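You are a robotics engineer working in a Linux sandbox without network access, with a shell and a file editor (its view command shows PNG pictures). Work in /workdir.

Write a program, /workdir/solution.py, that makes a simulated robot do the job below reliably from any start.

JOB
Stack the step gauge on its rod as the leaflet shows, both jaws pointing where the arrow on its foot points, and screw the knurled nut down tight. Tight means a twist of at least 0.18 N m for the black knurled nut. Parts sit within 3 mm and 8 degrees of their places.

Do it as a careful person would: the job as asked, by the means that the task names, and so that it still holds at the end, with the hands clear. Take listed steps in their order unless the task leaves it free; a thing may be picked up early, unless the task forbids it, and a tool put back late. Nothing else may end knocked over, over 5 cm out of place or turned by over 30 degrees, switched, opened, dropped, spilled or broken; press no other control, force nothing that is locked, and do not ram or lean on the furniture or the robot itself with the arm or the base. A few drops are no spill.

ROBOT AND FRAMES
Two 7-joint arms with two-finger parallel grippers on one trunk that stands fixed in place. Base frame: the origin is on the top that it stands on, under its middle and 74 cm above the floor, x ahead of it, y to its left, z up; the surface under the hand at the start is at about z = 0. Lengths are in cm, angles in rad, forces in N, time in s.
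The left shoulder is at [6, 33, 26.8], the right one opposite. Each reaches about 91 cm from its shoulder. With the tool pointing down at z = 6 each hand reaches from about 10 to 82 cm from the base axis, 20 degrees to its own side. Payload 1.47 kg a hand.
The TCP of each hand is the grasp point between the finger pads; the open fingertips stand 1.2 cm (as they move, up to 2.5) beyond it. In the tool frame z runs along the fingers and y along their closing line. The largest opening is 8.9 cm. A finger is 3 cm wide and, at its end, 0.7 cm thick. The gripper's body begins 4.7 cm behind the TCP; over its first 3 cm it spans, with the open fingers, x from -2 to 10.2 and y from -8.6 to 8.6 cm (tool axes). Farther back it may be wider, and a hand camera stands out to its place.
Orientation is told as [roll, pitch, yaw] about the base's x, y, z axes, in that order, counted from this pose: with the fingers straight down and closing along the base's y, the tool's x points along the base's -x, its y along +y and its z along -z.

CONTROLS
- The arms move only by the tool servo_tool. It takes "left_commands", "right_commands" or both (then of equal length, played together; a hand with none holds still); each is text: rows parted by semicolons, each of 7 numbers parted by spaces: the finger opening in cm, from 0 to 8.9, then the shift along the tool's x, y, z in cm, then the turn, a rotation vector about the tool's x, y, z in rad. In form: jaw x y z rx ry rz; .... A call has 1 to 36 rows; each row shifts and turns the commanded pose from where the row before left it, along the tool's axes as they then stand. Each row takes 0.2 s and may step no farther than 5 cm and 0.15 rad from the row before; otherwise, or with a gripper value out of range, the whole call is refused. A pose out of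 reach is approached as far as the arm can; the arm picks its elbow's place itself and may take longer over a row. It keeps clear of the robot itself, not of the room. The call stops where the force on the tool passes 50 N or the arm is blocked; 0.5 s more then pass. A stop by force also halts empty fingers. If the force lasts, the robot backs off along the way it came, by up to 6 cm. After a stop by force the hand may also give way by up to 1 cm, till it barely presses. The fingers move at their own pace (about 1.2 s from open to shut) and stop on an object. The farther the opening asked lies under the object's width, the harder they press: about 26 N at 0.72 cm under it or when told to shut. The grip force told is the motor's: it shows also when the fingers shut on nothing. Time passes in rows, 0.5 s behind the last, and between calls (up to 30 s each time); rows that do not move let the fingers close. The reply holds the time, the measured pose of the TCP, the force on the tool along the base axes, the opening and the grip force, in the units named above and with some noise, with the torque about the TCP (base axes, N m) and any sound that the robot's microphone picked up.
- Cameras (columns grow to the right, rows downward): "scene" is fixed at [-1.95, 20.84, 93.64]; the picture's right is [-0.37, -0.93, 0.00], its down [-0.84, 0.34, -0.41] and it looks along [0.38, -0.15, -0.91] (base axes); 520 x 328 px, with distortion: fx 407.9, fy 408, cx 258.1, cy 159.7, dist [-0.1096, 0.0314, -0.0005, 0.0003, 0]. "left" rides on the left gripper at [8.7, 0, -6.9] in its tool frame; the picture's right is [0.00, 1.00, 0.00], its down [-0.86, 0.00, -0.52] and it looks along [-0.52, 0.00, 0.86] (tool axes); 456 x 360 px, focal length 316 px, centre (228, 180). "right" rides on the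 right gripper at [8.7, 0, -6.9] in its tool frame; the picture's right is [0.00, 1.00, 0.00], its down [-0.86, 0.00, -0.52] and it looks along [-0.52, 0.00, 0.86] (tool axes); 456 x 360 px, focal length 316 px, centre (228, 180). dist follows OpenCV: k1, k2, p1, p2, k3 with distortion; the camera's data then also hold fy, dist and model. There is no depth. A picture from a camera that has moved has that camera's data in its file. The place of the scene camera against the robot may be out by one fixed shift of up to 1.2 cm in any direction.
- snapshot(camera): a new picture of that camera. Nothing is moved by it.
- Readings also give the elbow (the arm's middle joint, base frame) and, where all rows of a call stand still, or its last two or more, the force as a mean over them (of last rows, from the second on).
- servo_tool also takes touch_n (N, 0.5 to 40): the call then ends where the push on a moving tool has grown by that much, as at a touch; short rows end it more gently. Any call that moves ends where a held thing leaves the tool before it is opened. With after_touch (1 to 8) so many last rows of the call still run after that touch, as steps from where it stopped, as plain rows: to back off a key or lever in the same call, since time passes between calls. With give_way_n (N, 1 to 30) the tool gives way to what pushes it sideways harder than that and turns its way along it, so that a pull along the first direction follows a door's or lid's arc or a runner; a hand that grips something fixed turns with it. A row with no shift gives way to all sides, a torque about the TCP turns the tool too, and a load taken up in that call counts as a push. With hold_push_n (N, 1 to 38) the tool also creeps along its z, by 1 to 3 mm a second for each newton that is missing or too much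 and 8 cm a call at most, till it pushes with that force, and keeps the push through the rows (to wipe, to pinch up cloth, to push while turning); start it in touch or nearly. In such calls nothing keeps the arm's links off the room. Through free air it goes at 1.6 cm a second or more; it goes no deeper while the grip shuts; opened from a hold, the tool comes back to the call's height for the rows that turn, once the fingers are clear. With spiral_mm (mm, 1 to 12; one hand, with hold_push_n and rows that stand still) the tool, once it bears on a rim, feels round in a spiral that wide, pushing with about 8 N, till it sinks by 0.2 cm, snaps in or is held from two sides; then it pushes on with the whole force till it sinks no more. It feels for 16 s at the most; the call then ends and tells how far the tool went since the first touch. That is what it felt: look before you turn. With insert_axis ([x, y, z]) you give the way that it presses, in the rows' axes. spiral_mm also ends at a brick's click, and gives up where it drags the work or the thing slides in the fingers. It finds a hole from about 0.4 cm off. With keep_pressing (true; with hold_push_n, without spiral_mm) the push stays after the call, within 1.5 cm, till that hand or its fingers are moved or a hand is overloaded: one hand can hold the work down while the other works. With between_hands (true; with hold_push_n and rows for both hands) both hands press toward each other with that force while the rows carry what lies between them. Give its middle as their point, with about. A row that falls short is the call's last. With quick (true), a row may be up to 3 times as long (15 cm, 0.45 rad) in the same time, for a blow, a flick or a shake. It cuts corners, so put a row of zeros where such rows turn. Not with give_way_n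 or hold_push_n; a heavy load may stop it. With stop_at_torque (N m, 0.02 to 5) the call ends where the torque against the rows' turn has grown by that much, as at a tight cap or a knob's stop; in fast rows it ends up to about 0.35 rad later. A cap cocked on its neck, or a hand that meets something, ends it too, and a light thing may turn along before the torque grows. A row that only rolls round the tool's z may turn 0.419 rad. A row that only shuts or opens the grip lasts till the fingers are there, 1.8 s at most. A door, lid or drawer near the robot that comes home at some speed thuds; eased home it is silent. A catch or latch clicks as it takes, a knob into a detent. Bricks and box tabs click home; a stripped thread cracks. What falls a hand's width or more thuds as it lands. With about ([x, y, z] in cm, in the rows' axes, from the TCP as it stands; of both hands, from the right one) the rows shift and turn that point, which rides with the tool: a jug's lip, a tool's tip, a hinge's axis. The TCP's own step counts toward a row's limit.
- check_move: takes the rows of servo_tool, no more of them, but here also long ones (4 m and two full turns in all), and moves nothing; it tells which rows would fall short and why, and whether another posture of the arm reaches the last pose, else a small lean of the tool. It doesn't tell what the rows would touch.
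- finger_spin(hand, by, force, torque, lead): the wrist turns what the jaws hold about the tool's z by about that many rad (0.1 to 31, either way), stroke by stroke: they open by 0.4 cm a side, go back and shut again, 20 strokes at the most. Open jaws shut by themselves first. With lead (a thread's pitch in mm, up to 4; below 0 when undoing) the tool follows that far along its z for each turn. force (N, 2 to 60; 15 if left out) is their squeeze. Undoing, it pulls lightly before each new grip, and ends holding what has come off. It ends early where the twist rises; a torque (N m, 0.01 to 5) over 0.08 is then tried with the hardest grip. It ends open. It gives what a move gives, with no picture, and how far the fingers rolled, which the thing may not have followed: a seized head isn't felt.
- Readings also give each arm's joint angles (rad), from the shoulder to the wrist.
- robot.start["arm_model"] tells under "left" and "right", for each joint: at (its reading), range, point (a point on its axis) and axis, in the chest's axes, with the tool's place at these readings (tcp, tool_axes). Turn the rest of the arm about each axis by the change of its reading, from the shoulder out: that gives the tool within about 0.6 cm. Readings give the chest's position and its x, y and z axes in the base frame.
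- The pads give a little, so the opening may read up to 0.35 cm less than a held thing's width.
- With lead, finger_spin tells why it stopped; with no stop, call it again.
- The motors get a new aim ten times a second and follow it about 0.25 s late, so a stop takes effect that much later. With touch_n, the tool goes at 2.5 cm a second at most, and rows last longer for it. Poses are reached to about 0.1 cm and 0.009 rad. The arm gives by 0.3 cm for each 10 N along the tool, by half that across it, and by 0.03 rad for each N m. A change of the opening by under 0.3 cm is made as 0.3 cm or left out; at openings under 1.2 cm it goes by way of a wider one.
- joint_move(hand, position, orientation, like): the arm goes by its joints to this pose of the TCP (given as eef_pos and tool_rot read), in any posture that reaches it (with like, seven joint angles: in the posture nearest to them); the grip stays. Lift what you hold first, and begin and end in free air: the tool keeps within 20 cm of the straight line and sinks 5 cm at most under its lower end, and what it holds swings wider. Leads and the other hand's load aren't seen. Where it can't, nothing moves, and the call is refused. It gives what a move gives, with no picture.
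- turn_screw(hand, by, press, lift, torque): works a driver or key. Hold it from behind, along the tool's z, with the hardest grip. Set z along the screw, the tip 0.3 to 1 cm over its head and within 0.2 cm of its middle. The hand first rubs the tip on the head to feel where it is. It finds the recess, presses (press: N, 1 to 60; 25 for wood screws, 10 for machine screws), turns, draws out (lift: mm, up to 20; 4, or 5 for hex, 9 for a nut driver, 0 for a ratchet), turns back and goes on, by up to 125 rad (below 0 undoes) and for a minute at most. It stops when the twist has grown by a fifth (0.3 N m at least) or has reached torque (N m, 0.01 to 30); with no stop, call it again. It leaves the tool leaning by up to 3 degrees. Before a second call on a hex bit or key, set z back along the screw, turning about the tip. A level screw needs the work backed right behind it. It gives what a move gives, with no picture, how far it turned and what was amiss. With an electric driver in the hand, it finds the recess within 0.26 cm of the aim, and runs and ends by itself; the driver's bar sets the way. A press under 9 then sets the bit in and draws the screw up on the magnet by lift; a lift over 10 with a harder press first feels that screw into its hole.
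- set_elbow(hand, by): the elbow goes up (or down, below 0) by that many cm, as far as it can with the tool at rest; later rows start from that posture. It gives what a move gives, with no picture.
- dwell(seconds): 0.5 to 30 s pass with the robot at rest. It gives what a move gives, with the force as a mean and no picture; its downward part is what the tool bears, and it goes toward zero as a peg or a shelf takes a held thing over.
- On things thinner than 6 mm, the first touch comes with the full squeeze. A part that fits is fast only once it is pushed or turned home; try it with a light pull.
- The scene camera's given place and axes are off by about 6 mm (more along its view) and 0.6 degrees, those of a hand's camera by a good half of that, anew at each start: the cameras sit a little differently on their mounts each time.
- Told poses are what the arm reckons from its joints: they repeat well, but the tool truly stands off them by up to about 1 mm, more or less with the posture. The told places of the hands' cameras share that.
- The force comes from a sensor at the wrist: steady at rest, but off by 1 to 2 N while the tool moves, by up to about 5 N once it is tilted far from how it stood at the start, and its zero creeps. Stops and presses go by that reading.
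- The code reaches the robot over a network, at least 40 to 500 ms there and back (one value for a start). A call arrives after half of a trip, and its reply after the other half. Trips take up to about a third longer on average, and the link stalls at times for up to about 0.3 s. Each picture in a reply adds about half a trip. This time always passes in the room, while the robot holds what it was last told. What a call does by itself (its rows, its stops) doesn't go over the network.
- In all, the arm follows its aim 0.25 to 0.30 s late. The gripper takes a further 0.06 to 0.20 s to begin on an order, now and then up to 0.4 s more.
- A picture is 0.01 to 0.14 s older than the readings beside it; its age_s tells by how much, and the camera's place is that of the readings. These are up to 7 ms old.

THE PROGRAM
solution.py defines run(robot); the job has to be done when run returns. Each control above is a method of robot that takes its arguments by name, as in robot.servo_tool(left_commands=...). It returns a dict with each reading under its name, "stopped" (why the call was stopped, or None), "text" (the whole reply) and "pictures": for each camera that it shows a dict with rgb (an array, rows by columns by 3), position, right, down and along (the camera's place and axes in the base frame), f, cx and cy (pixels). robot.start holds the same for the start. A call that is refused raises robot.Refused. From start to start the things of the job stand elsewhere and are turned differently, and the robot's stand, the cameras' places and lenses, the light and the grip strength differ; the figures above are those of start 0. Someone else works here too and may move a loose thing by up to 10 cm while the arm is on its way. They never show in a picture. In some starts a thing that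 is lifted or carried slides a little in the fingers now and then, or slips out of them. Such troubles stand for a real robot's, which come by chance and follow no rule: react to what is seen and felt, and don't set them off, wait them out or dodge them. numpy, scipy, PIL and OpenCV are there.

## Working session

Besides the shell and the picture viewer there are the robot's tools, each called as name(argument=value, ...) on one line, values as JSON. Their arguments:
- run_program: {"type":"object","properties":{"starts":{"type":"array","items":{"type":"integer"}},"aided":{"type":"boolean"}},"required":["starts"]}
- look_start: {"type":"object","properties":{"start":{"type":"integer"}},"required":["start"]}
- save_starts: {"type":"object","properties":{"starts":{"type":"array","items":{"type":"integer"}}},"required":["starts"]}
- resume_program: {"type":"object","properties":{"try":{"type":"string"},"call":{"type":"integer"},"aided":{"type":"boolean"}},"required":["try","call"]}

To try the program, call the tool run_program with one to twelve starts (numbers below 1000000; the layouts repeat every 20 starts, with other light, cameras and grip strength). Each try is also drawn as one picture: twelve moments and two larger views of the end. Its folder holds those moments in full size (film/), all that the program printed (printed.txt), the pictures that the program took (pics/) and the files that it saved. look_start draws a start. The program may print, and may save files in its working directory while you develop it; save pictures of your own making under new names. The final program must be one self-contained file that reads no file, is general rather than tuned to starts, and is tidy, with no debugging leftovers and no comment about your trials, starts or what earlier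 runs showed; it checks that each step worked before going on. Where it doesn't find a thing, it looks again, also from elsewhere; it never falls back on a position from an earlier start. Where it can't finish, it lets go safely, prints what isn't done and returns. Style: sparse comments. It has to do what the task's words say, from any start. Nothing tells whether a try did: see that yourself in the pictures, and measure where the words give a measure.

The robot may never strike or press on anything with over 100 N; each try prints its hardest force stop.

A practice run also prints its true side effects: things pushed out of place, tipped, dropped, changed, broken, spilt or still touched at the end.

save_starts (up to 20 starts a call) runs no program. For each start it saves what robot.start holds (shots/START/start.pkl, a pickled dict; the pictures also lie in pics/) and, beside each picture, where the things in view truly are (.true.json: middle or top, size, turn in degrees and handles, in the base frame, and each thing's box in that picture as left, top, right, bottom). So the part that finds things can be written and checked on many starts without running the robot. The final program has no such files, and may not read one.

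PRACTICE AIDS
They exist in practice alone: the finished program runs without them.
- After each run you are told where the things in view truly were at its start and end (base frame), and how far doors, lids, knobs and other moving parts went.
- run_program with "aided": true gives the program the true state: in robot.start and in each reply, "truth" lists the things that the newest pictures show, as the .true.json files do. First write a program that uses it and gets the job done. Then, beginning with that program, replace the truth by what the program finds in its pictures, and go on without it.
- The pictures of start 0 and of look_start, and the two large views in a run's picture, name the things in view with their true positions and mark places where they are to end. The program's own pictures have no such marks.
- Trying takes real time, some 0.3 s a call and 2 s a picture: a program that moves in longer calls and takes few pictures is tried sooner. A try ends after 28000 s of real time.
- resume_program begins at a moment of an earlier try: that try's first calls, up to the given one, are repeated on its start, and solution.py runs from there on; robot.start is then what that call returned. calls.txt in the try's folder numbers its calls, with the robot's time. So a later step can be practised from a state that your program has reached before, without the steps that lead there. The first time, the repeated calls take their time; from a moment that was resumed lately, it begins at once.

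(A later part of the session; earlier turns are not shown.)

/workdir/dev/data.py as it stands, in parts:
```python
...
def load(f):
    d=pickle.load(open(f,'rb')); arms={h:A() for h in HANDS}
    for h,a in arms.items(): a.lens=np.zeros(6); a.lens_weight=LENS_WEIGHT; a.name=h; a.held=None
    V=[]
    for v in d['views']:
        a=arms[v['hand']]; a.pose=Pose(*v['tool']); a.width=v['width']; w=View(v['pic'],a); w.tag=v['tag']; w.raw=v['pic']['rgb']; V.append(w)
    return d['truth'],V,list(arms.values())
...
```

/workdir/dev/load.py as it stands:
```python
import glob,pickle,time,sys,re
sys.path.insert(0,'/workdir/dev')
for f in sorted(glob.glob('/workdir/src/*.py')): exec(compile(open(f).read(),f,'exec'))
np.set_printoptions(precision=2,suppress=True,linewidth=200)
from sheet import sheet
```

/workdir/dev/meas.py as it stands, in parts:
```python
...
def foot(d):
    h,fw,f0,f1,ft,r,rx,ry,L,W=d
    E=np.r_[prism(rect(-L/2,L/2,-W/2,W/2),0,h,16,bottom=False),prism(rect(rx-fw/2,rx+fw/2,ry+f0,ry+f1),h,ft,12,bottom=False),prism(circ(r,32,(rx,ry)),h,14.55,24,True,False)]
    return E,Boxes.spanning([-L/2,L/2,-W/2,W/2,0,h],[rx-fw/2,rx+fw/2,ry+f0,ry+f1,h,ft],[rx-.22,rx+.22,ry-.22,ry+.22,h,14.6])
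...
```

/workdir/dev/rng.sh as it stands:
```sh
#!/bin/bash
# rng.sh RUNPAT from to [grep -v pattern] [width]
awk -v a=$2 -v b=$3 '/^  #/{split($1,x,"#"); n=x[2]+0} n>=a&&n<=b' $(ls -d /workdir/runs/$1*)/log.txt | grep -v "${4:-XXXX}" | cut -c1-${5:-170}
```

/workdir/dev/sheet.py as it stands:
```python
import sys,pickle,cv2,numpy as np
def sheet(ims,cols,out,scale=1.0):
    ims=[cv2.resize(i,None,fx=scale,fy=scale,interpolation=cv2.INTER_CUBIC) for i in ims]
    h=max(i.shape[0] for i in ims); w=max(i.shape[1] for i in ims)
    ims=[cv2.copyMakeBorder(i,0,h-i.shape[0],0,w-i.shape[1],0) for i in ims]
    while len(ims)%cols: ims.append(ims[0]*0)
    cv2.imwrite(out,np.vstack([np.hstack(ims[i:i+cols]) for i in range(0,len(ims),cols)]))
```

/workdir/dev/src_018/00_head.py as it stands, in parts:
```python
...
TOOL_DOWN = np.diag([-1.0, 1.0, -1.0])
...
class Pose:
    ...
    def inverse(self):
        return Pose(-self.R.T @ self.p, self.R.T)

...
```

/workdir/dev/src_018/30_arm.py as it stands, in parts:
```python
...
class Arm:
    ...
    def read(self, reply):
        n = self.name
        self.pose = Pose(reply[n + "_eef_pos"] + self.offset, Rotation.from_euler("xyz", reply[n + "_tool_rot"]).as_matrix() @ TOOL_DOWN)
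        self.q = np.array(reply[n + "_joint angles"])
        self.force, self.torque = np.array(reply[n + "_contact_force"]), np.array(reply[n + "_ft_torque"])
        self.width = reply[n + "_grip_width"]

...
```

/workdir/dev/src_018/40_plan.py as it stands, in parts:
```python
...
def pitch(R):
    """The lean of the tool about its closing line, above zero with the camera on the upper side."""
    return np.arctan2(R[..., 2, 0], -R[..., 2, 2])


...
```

```bash
cd /workdir; dev/rng.sh 018_start220 150 212 'snapshot' 150
```

```text
  #150 255s servo r [35.68, 14.01, 17.13] [0.0, 0.002, 1.194] F [-0.3, 0.8, 1.3] T [-0.1, -0.05, 0.02] w 2.4 20.9   
  feel 9.19 9.29 [0.  0.7 2.1] [0.03 0.09 0.  ]
  #151 256s servo r [35.74, 14.08, 17.05] [0.0, 0.004, 1.194] F [-0.4, -0.3, 1.2] T [-0.12, 0.0, 0.01] w 2.4 20.6   
  feel 9.16 9.21 [-0.1 -0.4  2. ] [0.03 0.12 0.  ]
  #152 257s servo r [35.74, 14.09, 17.06] [0.0, 0.004, 1.194] F [-0.3, -0.3, 1.0] T [-0.1, 0.01, 0.01] w 2.4 20.9   
  feel 9.12 9.22 [ 0.  -0.4  1.8] [0.03 0.12 0.  ]
  #153 257s servo r [35.74, 14.1, 17.01] [0.0, 0.002, 1.194] F [0.0, 0.6, 1.5] T [-0.13, 0.0, 0.01] w 2.4 20.7   
  feel 9.08 9.17 [0.3 0.5 2.3] [0.03 0.12 0.  ]
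  #154 258s servo r [35.76, 14.12, 16.93] [0.0, 0.002, 1.194] F [0.0, 0.7, 1.4] T [-0.12, 0.01, 0.01] w 2.4 21.0   
  feel 9.05 9.09 [0.3 0.6 2.2] [0.04 0.14 0.  ]
  #155 259s servo r [35.75, 14.12, 16.92] [0.0, 0.002, 1.194] F [0.0, 0.5, 1.3] T [-0.09, 0.0, 0.01] w 2.4 20.7   
  feel 9.02 9.08 [0.3 0.4 2.1] [0.05 0.17 0.  ]
  #156 260s servo r [35.75, 14.11, 16.92] [0.0, 0.002, 1.194] F [0.0, 0.6, 1.1] T [-0.12, 0.03, 0.01] w 2.4 20.5   
  feel 8.99 9.08 [0.3 0.5 1.9] [0.05 0.17 0.  ]
  #157 261s servo r [35.77, 14.18, 16.85] [0.0, 0.004, 1.194] F [-0.8, -0.4, 1.2] T [-0.12, 0.0, 0.01] w 2.4 20.9   
  feel 8.95 9.01 [-0.5 -0.5  2. ] [0.07 0.19 0.  ]
  #158 262s servo r [35.78, 14.19, 16.82] [0.0, 0.002, 1.194] F [-0.2, 0.5, 1.5] T [-0.12, 0.01, 0.01] w 2.4 20.2   
  feel 8.91 8.98 [0.1 0.4 2.3] [0.05 0.17 0.  ]
  #159 262s servo r [35.78, 14.19, 16.8] [0.0, 0.002, 1.194] F [0.0, 0.8, 1.5] T [-0.12, 0.01, 0.02] w 2.4 19.9   
  feel 8.88 8.96 [0.3 0.7 2.3] [0.05 0.17 0.  ]
  #160 263s servo r [35.76, 14.18, 16.74] [0.0, 0.004, 1.194] F [-0.2, 0.6, 1.7] T [-0.12, 0.0, 0.01] w 2.4 20.7   
  feel 8.86 8.90 [0.1 0.5 2.5] [0.06 0.2  0.  ]
  #161 264s servo r [35.76, 14.18, 16.72] [0.0, 0.004, 1.194] F [-0.2, 0.8, 1.5] T [-0.14, -0.01, 0.01] w 2.4 20.6   
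  feel 8.83 8.88 [0.1 0.7 2.3] [0.06 0.22 0.  ]
  #162 265s servo r [35.76, 14.18, 16.72] [0.0, 0.004, 1.194] F [-0.5, 0.5, 1.2] T [-0.11, -0.03, 0.01] w 2.4 20.4   
  feel 8.81 8.88 [-0.2  0.4  2. ] [0.07 0.25 0.  ]
  #163 266s servo r [35.78, 14.26, 16.67] [0.0, 0.004, 1.194] F [-0.8, 0.1, 1.7] T [-0.18, -0.01, 0.01] w 2.4 20.9   
  feel 8.77 8.83 [-0.5  0.   2.5] [0.07 0.25 0.  ]
  #164 266s servo r [35.78, 14.27, 16.65] [0.0, 0.004, 1.194] F [-0.6, 0.3, 1.7] T [-0.13, -0.03, 0.01] w 2.4 20.6   
  feel 8.75 8.81 [-0.3  0.2  2.5] [0.07 0.25 0.  ]
  #165 267s servo r [35.78, 14.27, 16.62] [0.0, 0.004, 1.194] F [-0.3, 1.0, 1.7] T [-0.16, -0.03, 0.01] w 2.4 20.9   
  feel 8.73 8.78 [0.  0.9 2.5] [0.07 0.25 0.  ]
  #166 268s servo r [35.77, 14.26, 16.62] [0.0, 0.004, 1.194] F [-0.3, 1.0, 1.5] T [-0.15, -0.01, 0.01] w 2.4 20.8   
  feel 8.71 8.78 [0.  0.9 2.3] [0.07 0.29 0.  ]
  #167 269s servo r [35.77, 14.26, 16.62] [0.0, 0.004, 1.194] F [-0.6, 0.8, 1.5] T [-0.13, -0.04, 0.01] w 2.4 20.9   
  feel 8.68 8.78 [-0.3  0.7  2.3] [0.07 0.32 0.  ]
  #168 270s servo r [35.68, 14.29, 16.55] [0.0, 0.004, 1.194] F [0.2, 0.4, 1.8] T [-0.13, -0.02, 0.03] w 2.4 20.5   
  feel 8.65 8.71 [0.5 0.3 2.6] [0.06 0.35 0.  ]
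  #169 270s servo r [35.72, 14.37, 16.46] [0.0, 0.005, 1.194] F [-0.7, -0.3, 1.4] T [-0.13, -0.04, 0.01] w 2.4 20.7   
  feel 8.63 8.62 [-0.4 -0.4  2.2] [0.08 0.36 0.  ]
  #170 271s servo r [35.72, 14.39, 16.47] [0.0, 0.004, 1.194] F [-0.7, -0.2, 1.3] T [-0.12, -0.02, 0.0] w 2.4 21.0   
  feel 8.60 8.63 [-0.4 -0.3  2.1] [0.06 0.34 0.  ]
  #171 272s servo r [35.73, 14.39, 16.47] [0.0, 0.002, 1.194] F [-0.6, -0.1, 1.1] T [-0.1, -0.01, 0.0] w 2.4 21.1   
  feel 8.57 8.63 [-0.3 -0.2  1.9] [0.06 0.34 0.  ]
  #172 273s servo r [35.73, 14.39, 16.43] [0.0, 0.004, 1.194] F [-0.5, 0.1, 1.9] T [-0.12, -0.01, 0.0] w 2.4 20.9   
  feel 8.53 8.59 [-0.2  0.   2.7] [0.06 0.34 0.  ]
  #173 274s servo r [35.73, 14.39, 16.41] [0.0, 0.004, 1.194] F [-0.5, 0.5, 1.5] T [-0.14, -0.04, 0.01] w 2.4 21.0   
  feel 8.52 8.57 [-0.2  0.4  2.3] [0.06 0.34 0.  ]
  #174 275s servo r [35.74, 14.36, 16.41] [0.0, 0.004, 1.194] F [-0.4, 0.1, 1.9] T [-0.13, -0.02, 0.01] w 2.4 20.6   
  feel 8.49 8.57 [-0.1  0.   2.7] [0.06 0.34 0.  ]
  #175 275s servo r [35.73, 14.35, 16.36] [0.0, 0.004, 1.194] F [-0.2, 0.3, 1.6] T [-0.11, 0.0, 0.01] w 2.4 21.1   
  feel 8.47 8.52 [0.1 0.2 2.4] [0.06 0.34 0.  ]
  #176 276s servo r [35.73, 14.35, 16.36] [0.0, 0.004, 1.194] F [-0.4, 0.2, 1.4] T [-0.11, -0.02, 0.01] w 2.4 21.1   
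  feel 8.45 8.52 [-0.1  0.1  2.2] [0.06 0.34 0.  ]
  #177 277s servo r [35.73, 14.37, 16.3] [0.0, 0.004, 1.194] F [-0.4, 0.0, 1.8] T [-0.1, 0.0, 0.01] w 2.4 20.5   
  feel 8.42 8.46 [-0.1 -0.1  2.6] [0.06 0.34 0.  ]
  #178 278s servo r [35.73, 14.36, 16.28] [0.0, 0.004, 1.194] F [-0.4, 0.4, 1.6] T [-0.13, -0.02, 0.01] w 2.4 20.9   
  feel 8.40 8.44 [-0.1  0.3  2.4] [0.06 0.34 0.  ]
  #179 279s servo r [35.73, 14.36, 16.28] [0.0, 0.004, 1.194] F [-0.2, 0.1, 1.6] T [-0.1, 0.0, 0.01] w 2.4 20.9   
  feel 8.38 8.44 [0.1 0.  2.4] [0.06 0.34 0.  ]
  #180 279s servo r [35.72, 14.34, 16.25] [0.0, 0.004, 1.194] F [-0.4, 0.1, 1.9] T [-0.11, -0.02, 0.01] w 2.4 20.8   
  feel 8.35 8.41 [-0.1  0.   2.7] [0.06 0.34 0.  ]
  #181 280s servo r [35.72, 14.34, 16.23] [0.0, 0.004, 1.194] F [-0.3, 0.2, 1.7] T [-0.12, -0.01, 0.01] w 2.4 20.8   
  feel 8.34 8.39 [0.  0.1 2.5] [0.06 0.34 0.  ]
  #182 281s servo r [35.72, 14.34, 16.23] [0.0, 0.004, 1.194] F [-0.4, 0.1, 1.5] T [-0.09, -0.02, 0.01] w 2.4 20.9   
  feel 8.32 8.39 [-0.1  0.   2.3] [0.06 0.34 0.  ]
  #183 282s servo r [35.7, 14.35, 16.19] [0.0, 0.004, 1.194] F [-0.4, 0.1, 1.8] T [-0.13, -0.02, 0.01] w 2.4 20.9   
  feel 8.29 8.35 [-0.1  0.   2.6] [0.06 0.34 0.  ]
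  #184 283s servo r [35.7, 14.35, 16.17] [0.0, 0.004, 1.194] F [-0.2, 0.3, 1.5] T [-0.13, 0.0, 0.01] w 2.4 20.9   
  feel 8.27 8.33 [0.1 0.2 2.3] [0.06 0.34 0.  ]
  #185 284s servo r [35.7, 14.35, 16.17] [0.0, 0.004, 1.194] F [-0.4, 0.1, 1.5] T [-0.1, -0.02, 0.01] w 2.4 20.6   
  feel 8.24 8.33 [-0.1  0.   2.3] [0.06 0.34 0.  ]
  #186 284s servo r [35.72, 14.35, 16.12] [0.0, 0.004, 1.194] F [-0.3, 0.4, 1.8] T [-0.17, 0.0, 0.01] w 2.4 21.0   
  feel 8.22 8.28 [0.  0.3 2.6] [0.06 0.34 0.  ]
  #187 285s servo r [35.72, 14.35, 16.11] [0.0, 0.004, 1.194] F [-0.3, 0.1, 1.6] T [-0.12, 0.01, 0.01] w 2.4 20.9   
  feel 8.20 8.27 [0.  0.  2.4] [0.06 0.34 0.  ]
  #188 286s servo r [35.72, 14.35, 16.07] [0.0, 0.004, 1.194] F [-0.2, 0.2, 1.7] T [-0.11, -0.01, 0.01] w 2.4 21.2   
  feel 8.17 8.23 [0.1 0.1 2.5] [0.06 0.34 0.  ]
  #189 288s servo r [35.76, 14.34, 13.53] [0.0, 0.0, 1.194] F [0.5, 1.2, -1.0] T [-0.04, -0.02, 0.02] w 2.4 20.8   
down 5.7 True [ 0.8  1.1 -0.2] [0.06 0.34 0.  ]
  #190 290s servo r [35.73, 14.37, 11.0] [0.0, 0.0, 1.194] F [-0.3, 0.6, -1.3] T [-0.04, -0.05, 0.01] w 2.4 20.4   
down 3.2 True [ 0.   0.5 -0.5] [0.07 0.36 0.  ]
  #191 292s servo r [35.7, 14.34, 8.51] [0.0, 0.0, 1.194] F [-0.3, 1.0, -1.1] T [-0.04, -0.05, 0.01] w 2.4 20.6   
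down 0.7 True [ 0.   0.9 -0.3] [0.07 0.37 0.  ]
  #192 293s servo r [35.74, 14.34, 8.44] [0.0, 0.0, 1.194] F [-0.4, 0.4, -1.0] T [-0.03, -0.06, 0.01] w 2.4 20.7   
  feel 0.57 0.60 [-0.1  0.3 -0.2] [0.07 0.38 0.  ]
  #193 294s servo r [35.74, 14.34, 8.26] [0.0, 0.0, 1.194] F [-0.5, 0.6, -1.1] T [-0.02, -0.08, 0.02] w 2.4 21.0   
  feel 0.46 0.42 [-0.2  0.5 -0.3] [0.07 0.38 0.  ]
  #194 294s servo r [35.73, 14.34, 8.22] [0.0, 0.0, 1.194] F [-0.5, 0.3, -1.1] T [-0.01, -0.07, 0.01] w 2.4 21.3   
  feel 0.36 0.38 [-0.2  0.2 -0.3] [0.07 0.39 0.  ]
  #195 295s servo r [35.71, 14.35, 8.05] [0.0, 0.0, 1.194] F [-0.4, 0.6, -1.1] T [-0.03, -0.06, 0.0] w 2.4 20.5   
  feel 0.25 0.21 [-0.1  0.5 -0.3] [0.07 0.39 0.  ]
  #196 296s servo r [35.71, 14.36, 8.02] [0.0, 0.0, 1.194] F [-0.4, 0.2, -1.0] T [-0.01, -0.07, 0.01] w 2.4 20.7   
  feel 0.15 0.18 [-0.1  0.1 -0.2] [0.07 0.39 0.  ]
  #197 297s servo r [35.72, 14.36, 7.81] [0.0, 0.0, 1.194] F [-0.3, 0.5, -1.1] T [-0.02, -0.06, 0.01] w 2.4 20.7   
  feel 0.04 -0.03 [ 0.   0.4 -0.3] [0.07 0.39 0.  ]
  #198 298s servo r [35.72, 14.36, 7.78] [0.0, 0.0, 1.194] F [-0.3, 0.5, -1.0] T [-0.04, -0.06, 0.01] w 2.4 21.0   
  feel -0.06 -0.06 [ 0.   0.4 -0.2] [0.07 0.39 0.  ]
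  #199 299s servo r [35.71, 14.34, 7.63] [0.0, 0.0, 1.194] F [-0.3, 0.9, -1.0] T [-0.08, -0.06, 0.01] w 2.4 20.8   
  feel -0.17 -0.21 [ 0.   0.8 -0.2] [0.07 0.39 0.  ]
  #200 299s servo r [35.71, 14.34, 7.6] [0.0, 0.0, 1.194] F [-0.3, 0.7, -0.8] T [-0.08, -0.06, 0.01] w 2.4 20.6   
  feel -0.27 -0.24 [0.  0.6 0. ] [0.07 0.4  0.  ]
  #201 300s servo r [35.7, 14.34, 7.4] [0.0, 0.0, 1.194] F [-0.3, 0.7, -1.1] T [-0.04, -0.04, 0.0] w 2.4 20.7   
  feel -0.37 -0.44 [ 0.   0.6 -0.3] [0.07 0.41 0.  ]
  #202 301s servo r [35.71, 14.34, 7.37] [0.0, 0.0, 1.194] F [-0.2, 0.6, -1.1] T [-0.04, -0.04, 0.01] w 2.4 20.6   
  feel -0.47 -0.47 [ 0.1  0.5 -0.3] [0.07 0.42 0.  ]
  #203 302s servo r [35.68, 14.37, 7.23] [0.0, 0.0, 1.194] F [-0.2, 0.9, -0.9] T [-0.08, -0.05, 0.01] w 2.4 20.8   
  feel -0.58 -0.61 [ 0.1  0.8 -0.1] [0.07 0.43 0.  ]
seated -0.61 [0.07 0.43 0.  ]
probe F [-0.2  0.9 -0.9] T [-0.08 -0.05  0.01] part-foot [0.26 0.84 5.8 ] tilt 136 foot [34.2, 10.4, 7.3] -112.0 0
TROUBLE the jaw stops -0.6 cm off its seat
  #205 303s servo l [23.92, 59.95, 35.98] [-0.003, 0.0, 2.599] F [-0.2, -0.5, 0.0] T [0.1, -0.05, 0.01] w 8.88 0.0   
  #206 309s servo r [35.73, 14.38, 21.46] [0.0, 0.0, 1.194] F [-0.2, 0.4, -1.1] T [-0.05, -0.03, 0.0] w 2.4 20.6   
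DBG still 0.20
DBG moved 0.27 0.29
held jaw err [0.47 0.05 0.65] t0.0/136.0 score 0.0 0.00
place True lean -0 [35.63 13.93  7.86]
  #208 311s joint l [23.92, 59.95, 35.98] [-0.003, 0.0, 2.599] F [-0.2, -0.5, 0.0] T [0.1, -0.04, 0.0] w 8.88 0.0   dq 0.06
  #209 312s joint r [35.69, 13.99, 19.78] [0.0, 0.0, 1.194] F [-0.3, 0.5, -1.1] T [-0.06, -0.04, 0.0] w 2.4 20.9   dq 0.08
DBG still 0.19
DBG moved 0.24 0.29
held jaw err [0.37 0.04 0.65] t0.0/136.0 score 0.0 0.00
foot1 foot err [ 0.05  0.1  -0.  ] yaw 0.14 t0.0 score 22.1 0.88 0.8786676544035191
foot foot err [-0.12  0.    0.  ] yaw 0.12 t0.0 score 30.9 0.00
  #211 313s servo r [35.63, 13.96, 18.31] [0.0, 0.0, 1.194] F [-0.3, 0.5, -0.9] T [-0.06, -0.04, 0.01] w 2.4 20.5   
DBG still 0.13
DBG moved 0.24 0.26
held jaw err [0.39 0.09 0.73] t0.0/136.0 score 0.0 0.00
foot1 foot err [0.04 0.1  0.  ] yaw 0.16 t0.0 score 21.2 0.88 0.877416554923404
foot foot err [-0.12  0.    0.  ] yaw 0.14 t0.0 score 30.9 0.00
```

```bash
cd /workdir; dev/rng.sh 018_start219 74 94 'feel' 190; ls runs/018_start219/film; ls runs/018_start219/pics | sed -n 1,80p | tr '\n' ' '; grep -n "snapshot" runs/018_start219/log.txt | sed -n 14,28p | tr '\n' ' '
```

```text
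  #74 189s servo l [35.73, -7.37, 16.76] [0.0, 0.323, -1.327] F [-0.1, -0.5, -0.3] T [0.01, -0.03, -0.02] w 2.4 27.6   
  #75 190s servo l [35.75, -7.36, 16.65] [0.0, 0.323, -1.327] F [-0.1, -0.2, -0.7] T [-0.01, -0.01, -0.01] w 2.4 27.8   
  #76 192s servo l [35.72, -7.37, 16.49] [0.0, 0.323, -1.325] F [-0.1, -0.2, -0.6] T [-0.02, -0.02, -0.01] w 2.4 27.5   
  #77 194s servo l [35.78, -7.38, 14.05] [0.0, 0.323, -1.325] F [0.3, -0.6, -0.6] T [-0.04, 0.01, 0.0] w 2.4 27.4   
down 8.7 True [ 0.4 -0.5  0. ] [0. 0. 0.]
  #78 196s servo l [35.76, -7.39, 11.57] [0.0, 0.323, -1.327] F [0.8, -0.9, -0.5] T [0.01, 0.03, -0.01] w 2.4 27.7   
down 6.2 True [ 0.9 -0.8  0.1] [ 0.01 -0.01  0.  ]
  #79 199s servo l [35.76, -7.42, 9.22] [0.002, 0.323, -1.325] F [0.0, 0.4, 3.5] T [-0.05, -0.01, 0.0] w 2.4 27.8   
down 3.7 True [0.1 0.5 4.1] [ 0.02 -0.02  0.  ]
  #80 200s servo l [35.76, -7.42, 9.2] [0.0, 0.324, -1.327] F [0.3, -0.3, 0.9] T [0.04, -0.02, -0.01] w 2.4 27.3 stopped in row 3 (left hand): the force on the tool changed by as much as was
down 1.4 False [ 0.4 -0.2  1.5] [ 0.02 -0.01  0.  ]
  #81 202s servo l [35.77, -7.41, 9.21] [0.002, 0.323, -1.318] F [2.6, -1.7, 0.0] T [0.23, 0.03, -0.05] w 2.4 27.1   
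  #82 203s servo l [35.77, -7.42, 9.21] [0.002, 0.323, -1.318] F [0.0, -0.5, 4.1] T [0.58, 0.11, -0.06] w 2.4 27.3   
  #83 204s servo l [35.77, -7.42, 9.19] [0.0, 0.325, -1.317] F [0.5, -0.6, 3.6] T [0.5, 0.11, -0.02] w 2.4 27.7   
  #84 205s servo l [35.77, -7.42, 9.19] [0.0, 0.326, -1.317] F [-0.4, 0.4, 4.8] T [0.23, -0.06, 0.03] w 2.4 28.0   
  #85 207s servo l [35.77, -7.42, 9.13] [0.0, 0.326, -1.317] F [1.4, -1.7, 1.1] T [0.28, 0.05, -0.01] w 2.4 27.4   
  #86 208s servo l [35.77, -7.42, 9.09] [0.0, 0.326, -1.316] F [-0.4, 1.7, 3.9] T [0.27, 0.04, -0.01] w 2.4 27.6   
  #87 209s servo l [35.77, -7.42, 9.09] [0.0, 0.326, -1.317] F [1.1, -0.8, 1.0] T [0.26, 0.06, -0.01] w 2.4 27.7   
  #88 210s servo l [35.77, -7.42, 9.09] [0.0, 0.326, -1.317] F [0.2, -0.4, 3.4] T [0.27, 0.06, -0.01] w 2.4 27.3   
  #89 212s servo l [35.77, -7.42, 9.09] [0.0, 0.326, -1.317] F [0.1, -0.3, 3.6] T [0.27, 0.03, -0.01] w 2.4 27.8   
  #90 213s servo l [35.77, -7.42, 9.09] [0.0, 0.326, -1.317] F [0.2, -0.4, 3.5] T [0.28, 0.06, -0.01] w 2.4 27.5   
  #91 214s servo l [35.77, -7.42, 9.09] [0.0, 0.326, -1.317] F [0.3, -0.5, 3.5] T [0.29, 0.08, -0.01] w 2.4 27.2   
  #92 215s servo l [35.77, -7.42, 9.09] [0.0, 0.326, -1.317] F [0.2, -0.4, 3.5] T [0.28, 0.05, -0.01] w 2.4 27.5   
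seated 3.75 [ 0.14 -0.05  0.  ]
  #93 snapshot left
probe F [ 0.2 -0.4  3.5] T [ 0.28  0.05 -0.01] part-foot [0.  0.  7.5] tilt 1 foot [35.5, -6.0, 7.3] 14.0 0
TROUBLE the 30 mm steel block stops 3.8 cm off its seat
  #94 222s servo l [35.76, -7.45, 21.51] [-0.001, 0.316, -1.318] F [0.2, -0.3, -0.4] T [-0.03, 0.02, 0.0] w 2.4 27.4   
00_0s.png
01_47s.png
02_85s.png
03_151s.png
04_210s.png
05_297s.png
06_410s.png
07_567s.png
08_786s.png
09_921s.png
10_1087s.png
11_1270s.png
000_left.json 000_left.png 000_right.json 000_right.png 000_scene.json 000_scene.png 007_right.json 007_right.png 011_left.json 011_left.png 014_left.json 014_left.png 017_left.json 017_left.png 019_left.json 019_left.png 022_left.json 022_left.png 026_left.json 026_left.png 028_left.json 028_left.png 036_right.json 036_right.png 039_right.json 039_right.png 041_right.json 041_right.png 044_right.json 044_right.png 048_right.json 048_right.png 050_right.json 050_right.png 058_left.json 058_left.png 060_left.json 060_left.png 064_left.json 064_left.png 069_left.json 069_left.png 071_left.json 071_left.png 077_left.json 077_left.png 079_left.json 079_left.png 115_left.json 115_left.png 119_left.json 119_left.png 122_left.json 122_left.png 124_left.json 124_left.png 157_left.json 157_left.png 161_left.json 161_left.png 166_left.json 166_left.png 179_right.json 179_right.png 181_right.json 181_right.png 185_right.json 185_right.png 189_right.json 189_right.png 191_right.json 191_right.png 195_right.json 195_right.png 197_right.json 197_right.png 227_right.json 227_right.png 230_right.json 230_right.png 39:  #38 snapshot right 56:  #44 snapshot left 58:  #46 snapshot left 63:  #49 snapshot left 68:  #53 snapshot left 71:  #55 snapshot left 79:  #59 snapshot left 87:  #61 snapshot left 154:  #93 snapshot left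 159:  #96 snapshot left 166:  #99 snapshot left 173:  #101 snapshot left 236:  #131 snapshot left 241:  #134 snapshot left 250:  #139 snapshot left 
```

```bash
cd /workdir; python3 - <<'E'
import cv2,numpy as np
a=cv2.imread('runs/018_start219/film/04_210s.png'); print(a.shape)
b=cv2.resize(cv2.imread('runs/018_start219/pics/115_left.png'),None,fx=1.6,fy=1.6)
h=max(a.shape[0],b.shape[0]); 
cv2.imwrite('v/a.png',np.hstack([cv2.copyMakeBorder(x,0,h-x.shape[0],0,0,0) for x in (a,b)]))
E
```

```text
(400, 640, 3)
```

View /workdir/v/a.png

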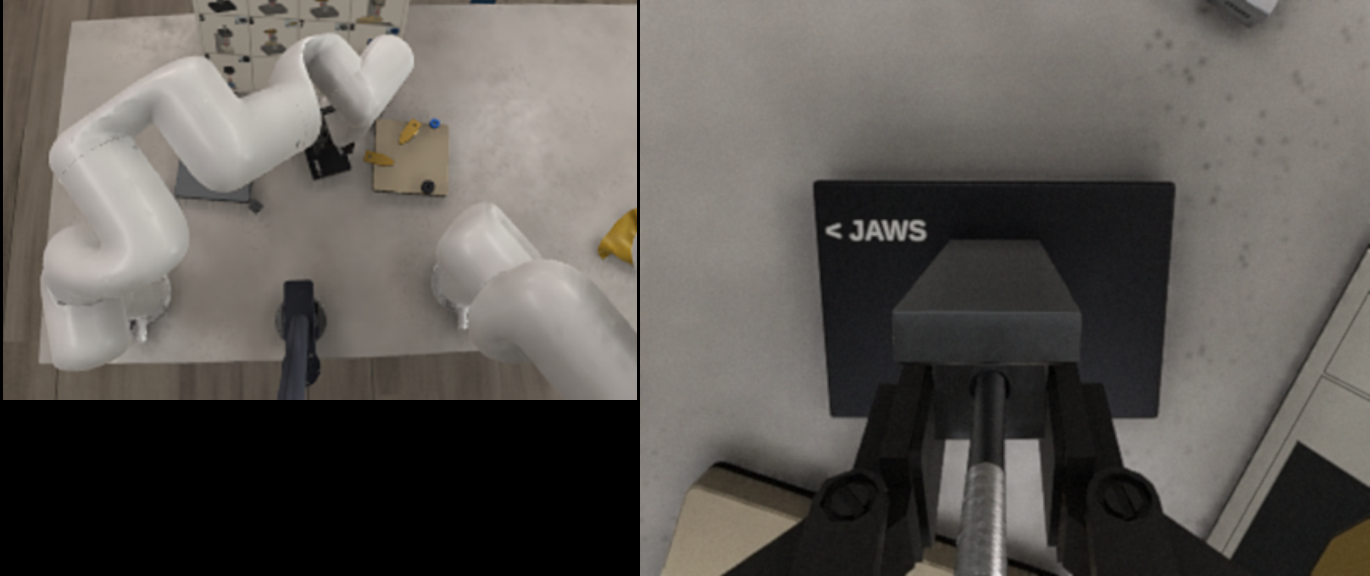

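```bash
cd /workdir; cat > dev/t_palm.py <<'E'
exec(open('/workdir/dev/load.py').read())
rows=[]
for f in sorted(glob.glob('/workdir/runs/01[0-9]*/log.txt')):
    L=open(f).read().splitlines(); last=None; part=None
    for i,l in enumerate(L):
        m=re.match(r'  #(\d+) \d+s \w+ \w (\[.*?\]) (\[.*?\]) F (\[.*?\]) T (\[.*?\])',l)
        if m: last=m
        if l.startswith('pick'): part=l.split()[1]
        if l.startswith('seated'): seated=float(l.split()[1])
        m=re.match(r'probe .* foot (\[.*?\])',l)
        if m:
            T=Pose(eval(last[2]),Rotation.from_euler('xyz',eval(last[3])).as_matrix()@TOOL_DOWN); foot=np.array(eval(m[1]))
            top=T.inverse()([*foot[:2],14.6]); up=T.R[2]
            at=lambda z:(top+up*(z-top[2])/up[2])[0]
            if top[2]<-4.3: rows.append((round(at(-4.7),2),round(top[0],2),round(top[2],2),part,seated,round(np.degrees(pitch(T.R))),eval(last[5]),f.split('/')[-2]))
rows.sort(key=lambda r:abs(r[0]))
for r in rows[:40]: print(r)
print(len(rows))
E
python3 dev/t_palm.py | sed 's/np.float64//g'
```

```text
((0.6), (0.6), (-4.52), '20', -0.02, 0, [-0.06, 0.04, -0.02], '014_start201')
((0.83), (0.83), (-4.43), '10', -0.6, 0, [-0.02, -0.04, 0.0], '011_start105')
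((3.02), (2.99), (-4.6), '20', -0.04, 19, [-0.06, -0.05, 0.02], '017_start212')
((3.07), (3.03), (-4.6), '20', 0.01, 19, [0.18, -0.21, 0.06], '018_start220')
((3.09), (3.03), (-4.52), '20', 0.08, 20, [-0.01, 0.1, 0.02], '014_start203')
((3.1), (3.16), (-4.89), '30', 3.68, 19, [0.31, 0.13, 0.02], '018_start219')
((3.11), (3.02), (-4.44), '20', -0.24, 19, [0.01, 0.08, 0.01], '013_start117')
((3.11), (3.13), (-4.76), '30', 3.75, 19, [0.28, 0.05, -0.01], '018_start219')
((3.13), (3.09), (-4.6), '20', 0.01, 20, [0.1, -0.07, -0.01], '013_start113')
((3.14), (3.04), (-4.41), '20', -0.02, 20, [-0.09, 0.11, -0.02], '014_start204')
((3.14), (3.12), (-4.65), '20', -0.0, 20, [0.0, 0.02, 0.03], '017_start205')
((3.15), (4.47), (-8.32), '30', 0.02, 20, [0.15, -0.01, -0.03], '013_start105')
((3.15), (4.46), (-8.26), '30', -0.0, 20, [-0.09, -0.03, 0.05], '017_start212')
((3.17), (4.51), (-8.39), '30', -0.02, 20, [0.01, -0.01, -0.02], '018_start213')
((3.18), (4.53), (-8.36), '30', 0.01, 20, [0.04, 0.05, -0.01], '017_start210')
((3.21), (3.16), (-4.56), '20', -0.0, 20, [0.14, 0.07, 0.01], '013_start119')
((3.21), (4.55), (-8.38), '30', -0.01, 20, [0.03, -0.01, 0.02], '014_start202')
((3.21), (3.17), (-4.59), '20', -0.02, 20, [0.02, -0.07, 0.02], '017_start209')
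((3.21), (3.16), (-4.56), '20', 0.01, 20, [0.11, 0.0, 0.0], '018_start234')
((3.22), (4.53), (-8.32), '30', 0.0, 20, [0.19, 0.02, 0.07], '017_start227')
((3.23), (4.57), (-8.38), '30', -0.02, 20, [0.05, -0.03, 0.02], '018_start234')
((3.24), (3.2), (-4.59), '20', -0.03, 20, [0.05, 0.04, 0.01], '013_start100')
((3.24), (3.2), (-4.59), '20', 0.0, 20, [-0.01, -0.05, 0.0], '018_start213')
((3.24), (4.58), (-8.35), '30', -0.06, 20, [-0.08, 0.02, -0.03], '018_start230')
((3.25), (4.57), (-8.3), '30', 0.02, 20, [0.0, 0.11, 0.01], '013_start119')
((3.25), (3.22), (-4.61), '20', 0.0, 20, [0.15, -0.01, 0.06], '017_start227')
((3.25), (4.59), (-8.34), '30', 0.02, 20, [-0.09, -0.05, -0.01], '018_start221')
((3.26), (3.21), (-4.57), '20', -0.0, 20, [0.11, 0.07, -0.02], '017_start217')
((3.27), (4.59), (-8.31), '30', 0.02, 20, [0.07, -0.02, 0.01], '014_start208')
((3.27), (4.55), (-8.16), '30', 0.02, 20, [0.06, 0.09, 0.0], '018_start219')
((3.29), (4.63), (-8.36), '30', -0.02, 20, [0.03, 0.0, -0.03], '013_start113')
((3.29), (3.22), (-4.49), '20', 0.0, 20, [-0.16, -0.2, -0.03], '017_start215')
((3.3), (4.63), (-8.32), '30', -0.01, 20, [0.08, -0.01, 0.02], '013_start116')
((3.3), (3.2), (-4.41), '20', 0.15, 21, [-0.04, 0.05, 0.01], '017_start218')
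((3.3), (3.18), (-4.38), '20', 0.0, 20, [0.03, -0.25, -0.04], '018_start224')
((3.31), (4.63), (-8.32), '30', -0.02, 20, [-0.08, -0.09, -0.02], '013_start117')
((3.31), (4.62), (-8.32), '30', 0.01, 20, [-0.02, 0.07, -0.02], '014_start204')
((3.31), (3.26), (-4.55), '20', -0.02, 20, [0.08, -0.01, -0.03], '018_start219')
((3.32), (3.22), (-4.43), '20', 0.02, 20, [-0.02, 0.03, -0.01], '013_start105')
((3.33), (4.65), (-8.33), '30', 0.0, 20, [0.04, 0.07, 0.0], '017_start205')
109
```

```bash
cd /workdir; dev/rng.sh 018_start220 40 150 'snapshot\|servo\|joint' 150; dev/rng.sh 018_start220 247 300 'snapshot\|servo\|joint' 150 | head -60
```

```text
inspect 30 mm s err [0.05 0.11 0.  ] t90.0/90.0 score 10.0 0.74 2 {'colla': -4.8, '20 mm': 5.0, '15 mm': 5.1, '10 mm': 2.9, 'nut': -1.3}
pick 30 mm steel block left lean 60 [ 1.59  0.   -1.57] 2.4 2.4
hover 30 mm s err [0.05 0.12 0.  ] t90.0/90.0 score 9.4 0.75 7.5 0.79 [0.01 0.02 0.  ]
taken 30 mm s err [-0.08  0.07 -0.06] t89.8/90.0 score 9.0 0.88 265
DBG still 0.75
held 30 mm s err [-0.1  -0.03 -0.06] t89.9/90.0 score 0.0 0.00
place True lean -30 [32.79 11.09  5.38]
DBG still 0.64
DBG moved 0.65 0.79
held 30 mm s err [0.05 0.09 0.06] t0.0/0.0 score 0.0 0.00
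foot1 foot err [-0.08  0.09  0.05] yaw 0.20 t0.0 score 26.3 0.88 0.88048159070195
foot foot err [-0.02  0.1   0.01] yaw 0.09 t0.0 score 30.9 0.00
DBG still 0.65
DBG moved 0.67 0.80
held 30 mm s err [-0.01  0.11  0.01] t0.0/0.0 score 0.0 0.00
foot1 foot err [-0.07  0.11  0.04] yaw 0.26 t0.0 score 29.5 0.91 0.9069760930469916
foot foot err [-0.01  0.12  0.01] yaw 0.16 t0.0 score 30.9 0.00
search [0. 0. 0.]
  feel 12.65 12.71 [-0.2 -0.4  0.1] [0. 0. 0.]
  feel 12.52 12.53 [0.  0.1 0.1] [0. 0. 0.]
  feel 12.38 12.40 [-0.2  0.2 -0.1] [0. 0. 0.]
  feel 12.24 12.26 [0. 0. 0.] [0. 0. 0.]
  feel 12.11 12.17 [ 0. -1.  1.] [0. 0. 0.]
  feel 12.00 11.98 [-0.3 -1.  -0.6] [ 0.   -0.01  0.  ]
  feel 11.86 11.86 [ 0.  -0.4 -0.2] [-0.   -0.03  0.  ]
  feel 11.72 11.73 [-0.2 -0.2 -0.3] [-0.   -0.03  0.  ]
  feel 11.58 11.58 [ 0.  -0.3 -0.1] [-0.   -0.03  0.  ]
  feel 11.44 11.43 [ 0.  -0.4 -0.1] [-0.   -0.03  0.  ]
  feel 11.30 11.29 [ 0.1 -0.1  0.1] [-0.   -0.03  0.  ]
  feel 11.17 11.24 [ 0.2 -0.1  0.1] [-0.   -0.03  0.  ]
down 8.7 True [-0.6 -0.6 -0.1] [-0.   -0.03  0.  ]
down 6.3 True [ 0.  -0.6  0.1] [-0.01 -0.04  0.  ]
down 3.7 True [-0.6  0.2 -0.5] [-0.01 -0.05  0.  ]
down 1.3 True [-0.5 -0.9  0. ] [-0.02 -0.04  0.  ]
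down 0.5 True [-0.2  0.   0. ] [-0.03 -0.06  0.  ]
  feel 0.44 0.50 [-0.3  0.  -0.1] [-0.03 -0.06  0.  ]
  feel 0.30 0.38 [-0.2 -0.1  0.1] [-0.03 -0.06  0.  ]
  feel 0.16 0.25 [-0.2  0.3  0.1] [-0.03 -0.06  0.  ]
  feel 0.03 0.10 [-0.3  0.   0. ] [-0.03 -0.06  0.  ]
  feel -0.11 -0.04 [-0.2  0.2  0.1] [-0.03 -0.06  0.  ]
  feel -0.24 -0.06 [-0.2  0.2  3.2] [-0.03 -0.06  0.  ]
  feel -0.28 -0.06 [-1.5  1.2  6.4] [-0.03 -0.06  0.  ]
seated -0.06 [-0.03 -0.06  0.  ]
probe F [-2.  -0.3  6.6] T [0.28 0.1  0.15] part-foot [0.  0.  3.7] tilt 0 foot [34.2, 10.4, 7.3] -112.0 0
sits 30 mm steel block 0.03 0.1 share 0.91 [0.02 0.02 0.  ]
inspect jaw err [-0.05 -0.08  0.  ] t0.0/180.0 score 15.4 0.86 2 {}
pick jaw right lean 0 [-2.    0.    1.71] 6.4 6.4
hover jaw err [-0.05 -0.08  0.  ] t0.0/180.0 score 15.2 0.86 14.2 0.85 [ 0.01 -0.01  0.  ]
taken jaw err [-0.11  0.15  0.02] t0.0/180.0 score 13.6 0.84 472
DBG still 0.76
held jaw err [-0.08  0.08 -0.02] t0.0/180.0 score 0.0 0.00
place False lean 0 [ 46.5  -24.     2.21]
DBG still 0.75
held jaw err [-0.09  0.02  0.05] t0.0/180.0 score 0.0 0.00
inspect jaw err [-0.08 -0.04  0.  ] t0.0/180.0 score 16.2 0.86 2 {}
pick jaw right lean 0 [-3.7  0.   2.2] 2.4 2.4
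hover jaw err [-0.07 -0.05  0.  ] t0.0/180.0 score 15.2 0.88 12.7 0.91 [ 0.01 -0.    0.  ]
taken jaw err [-0.04 -0.07 -0.03] t0.0/180.0 score 10.1 0.82 353
DBG still 0.72
DBG moved 0.72 0.85
held jaw err [-0.14 -0.07 -0.06] t0.0/180.0 score 0.0 0.00
place True lean -0 [35.63 13.93  7.86]
DBG still 0.61
DBG moved 0.60 0.80
held jaw err [ 0.02  0.08 -0.04] t0.0/180.0 score 0.0 0.00
foot1 foot err [ 0.06  0.11 -0.  ] yaw 0.17 t0.0 score 21.5 0.87 0.8735426933712549
foot foot err [-0.12 -0.    0.  ] yaw 0.11 t0.0 score 30.9 0.00
DBG still 0.60
DBG moved 0.60 0.81
held jaw err [ 0.11  0.1  -0.04] t0.0/180.0 score 0.0 0.00
foot1 foot err [ 0.08  0.11 -0.  ] yaw 0.18 t0.0 score 21.0 0.88 0.8754887343191665
foot foot err [-0.12 -0.01  0.  ] yaw 0.14 t0.0 score 30.9 0.00
search [0. 0. 0.]
  feel 9.65 9.66 [-0.2  0.1 -0.2] [0. 0. 0.]
  feel 9.55 9.51 [-0.2  0.1 -0.3] [0. 0. 0.]
  feel 9.44 9.49 [-0.3  0.1 -0.3] [0. 0. 0.]
  feel 9.33 9.43 [-0.1  0.2  1.7] [0. 0. 0.]
  feel 9.29 9.43 [0.1 0.7 2.1] [0. 0. 0.]
  feel 9.26 9.36 [0.2 0.5 2.2] [0.   0.03 0.  ]
  feel 9.23 9.29 [0.3 0.8 2. ] [0.01 0.06 0.  ]
  feel 9.19 9.29 [0.  0.7 2.1] [0.03 0.09 0.  ]
probe F [-0.2  0.9 -1.3] T [-0.08 -0.05  0.01] part-foot [0.26 0.54 5.9 ] tilt 128 foot [34.2, 10.4, 7.3] -112.0 0
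TROUBLE the jaw stops -0.6 cm off its seat
DBG still 0.21
DBG moved 0.30 0.33
held jaw err [0.51 0.02 0.79] t0.0/128.0 score 0.0 0.00
place False lean 0 [17.23 12.    2.7 ]
DBG still 0.06
DBG moved 0.05 0.07
held jaw err [ 0.38 -0.07  0.77] t0.0/128.0 score 0.0 0.00
inspect jaw err [0.07 0.15 0.  ] t0.0/180.0 score 15.7 0.87 2 {}
pick jaw right lean 0 [-3.7  0.  -2.2] 2.4 2.4
hover jaw err [0.07 0.16 0.  ] t0.0/180.0 score 12.4 0.79 5.7 0.59 [-0.02  0.01  0.  ]
taken jaw err [-0.09  0.02 -0.01] t0.0/180.0 score 10.4 0.84 350
DBG still 0.68
DBG moved 0.66 0.83
held jaw err [-0.09  0.02  0.05] t0.0/180.0 score 0.0 0.00
place True lean -0 [35.52 13.71  7.91]
DBG still 0.64
DBG moved 0.63 0.79
held jaw err [0.   0.09 0.04] t0.0/180.0 score 0.0 0.00
foot1 foot err [0.1  0.11 0.  ] yaw 0.17 t0.0 score 21.8 0.86 0.8627796698805903
foot foot err [-0.12 -0.01 -0.  ] yaw 0.13 t0.0 score 30.9 0.00
DBG still 0.63
DBG moved 0.63 0.80
held jaw err [ 0.02  0.09 -0.03] t0.0/180.0 score 0.0 0.00
foot1 foot err [0.08 0.09 0.  ] yaw 0.22 t0.0 score 21.5 0.87 0.8710683905939655
foot foot err [-0.12 -0.    0.  ] yaw 0.14 t0.0 score 30.9 0.00
search [0. 0. 0.]
  feel 9.65 9.64 [ 0.2 -0.3 -0.5] [0. 0. 0.]
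  feel 9.54 9.60 [ 0.2 -0.3 -0.4] [0. 0. 0.]
  feel 9.43 9.40 [ 0.  -0.2 -0.2] [0. 0. 0.]
  feel 9.33 9.38 [ 0.  -0.1  0. ] [0. 0. 0.]
  feel 9.23 9.32 [-0.6 -1.2  2.3] [0. 0. 0.]
  feel 9.20 9.31 [-0.7 -1.3  2.5] [-0.02 -0.04  0.  ]
  feel 9.18 9.25 [-0.5 -1.3  2.5] [-0.04 -0.07  0.  ]
  feel 9.16 9.24 [-0.8 -1.3  2.4] [-0.05 -0.11  0.  ]
```

```bash
cd /workdir; cat > dev/t_align.py <<'E'
import glob,re,sys,numpy as np
np.set_printoptions(precision=2,suppress=True,linewidth=200,legacy='1.25')
vec=lambda s:np.array([float(x) for x in re.findall(r'-?\d+\.\d*',s)])
rows=[]
for f in sorted(sum((glob.glob('/workdir/runs/%s*/log.txt'%p) for p in sys.argv[1:]),[])):
    st={}; L=open(f).read().splitlines()
    for i,l in enumerate(L):
        m=re.match(r'(held|foot1|foot) (?!prior|fit)(.*?) err (\[.*?\]) (\S+)',l)
        if m: st[m[1]]=vec(m[3]); st['t'+m[1]]=m[4]
        m=re.match(r'held fit (.*?) err (\[.*?\])',l)
        if l.startswith('place True'): st['lean']=np.radians(float(l.split()[3])); st['new']=1
        if l.startswith('pick'): st['part']=l.split()[1]
        if l.startswith('search') and st.get('new') and 'held' in st:
            st['new']=0; c,s=np.cos(st['lean']),np.sin(st['lean'])
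            h=lambda e:np.array([e[0]*c+e[2]*s,e[1]])
            j=i+1; feel=[]
            while L[j].startswith(('  feel','  #')):
                if L[j].startswith('  feel'): feel.append(vec(L[j]))
                j+=1
            F=np.array(feel); loaded=F[F[:,4]>1.3]
            ns=0
            while not L[j].startswith(('seated','TROUBLE','NOTE')): ns+=L[j].startswith('search'); j+=1
            rows.append((f.split('/')[-2][-3:],st['part'],round(np.degrees(st['lean'])),h(st['held']),h(st['foot1']),h(st['foot']),len(loaded),np.ptp(loaded[:,1]) if len(loaded) else 0,ns,L[j][:30]))
H,F1,F=(np.array([r[k] for r in rows]) for k in (3,4,5))
ok=np.abs(H).max(1)<.35
print(len(rows),ok.sum())
for w in (0,.25,.5,.75,1):
    d=(H-w*F1-(1-w)*F)[ok]; print(w,'mean',d.mean(0),'rms %.3f %.3f'%tuple(np.sqrt((d**2).mean(0))),'>.15',(np.linalg.norm(d,axis=1)>.15).sum(),'>.2',(np.linalg.norm(d,axis=1)>.2).sum())
for r in rows:
    if r[6]>2 or r[8]: print(*r[:3],'rel',r[3]-r[5],'rel1',r[3]-r[4],'loaded',r[6],'%.2f'%r[7],'more',r[8],r[9])
E
python3 dev/t_align.py 018
```

```text
101 100
0 mean [0.   0.01] rms 0.081 0.066 >.15 13 >.2 3
0.25 mean [0.01 0.01] rms 0.070 0.060 >.15 5 >.2 0
0.5 mean [0.02 0.  ] rms 0.065 0.054 >.15 4 >.2 0
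0.75 mean [0.03 0.  ] rms 0.068 0.051 >.15 4 >.2 0
1 mean [0.04 0.  ] rms 0.077 0.050 >.15 5 >.2 1
216 nut 0 rel [-0.06  0.14] rel1 [0.11 0.06] loaded 3 1.17 more 0 seated 0.02 [0.12 0.1  0.  ]
220 jaw 0 rel [0.23 0.11] rel1 [ 0.03 -0.01] loaded 43 1.20 more 0 seated -0.61 [0.07 0.43 0.  ]
220 jaw 0 rel [0.14 0.09] rel1 [-0.06  0.  ] loaded 4 0.08 more 0 seated -0.01 [-0.11 -0.23  0. 
220 jaw 0 rel [-0.17 -0.05] rel1 [ 0.13 -0.02] loaded 12 0.16 more 1 seated -0.05 [-0.14 -0.24  0. 
220 collar 0 rel [-0.18  0.08] rel1 [ 0.11 -0.05] loaded 5 0.00 more 1 seated -0.02 [-0.24 -0.21  0. 
220 nut 0 rel [ 0.15 -0.08] rel1 [-0.01 -0.05] loaded 5 0.02 more 2 seated -0.07 [-0.16 -0.22  0. 
221 nut 0 rel [0.   0.01] rel1 [0.   0.01] loaded 3 0.00 more 0 seated -0.01 [-0.03 -0.06  0. 
224 30 20 rel [ 0.02 -0.09] rel1 [0.12 0.  ] loaded 3 0.05 more 0 seated 0.12 [0.05 0.18 0.  ]
224 20 20 rel [ 0.01 -0.08] rel1 [0.09 0.01] loaded 3 0.09 more 0 seated 0.00 [0.01 0.19 0.  ]
224 15 30 rel [0.04 0.08] rel1 [ 0.02 -0.04] loaded 3 0.03 more 0 seated 0.09 [-0.1   0.12  0.  
230 nut -30 rel [-0.1   0.05] rel1 [-0.04  0.03] loaded 4 1.24 more 0 seated -0.08 [-0.13 -0.11  0. 
```

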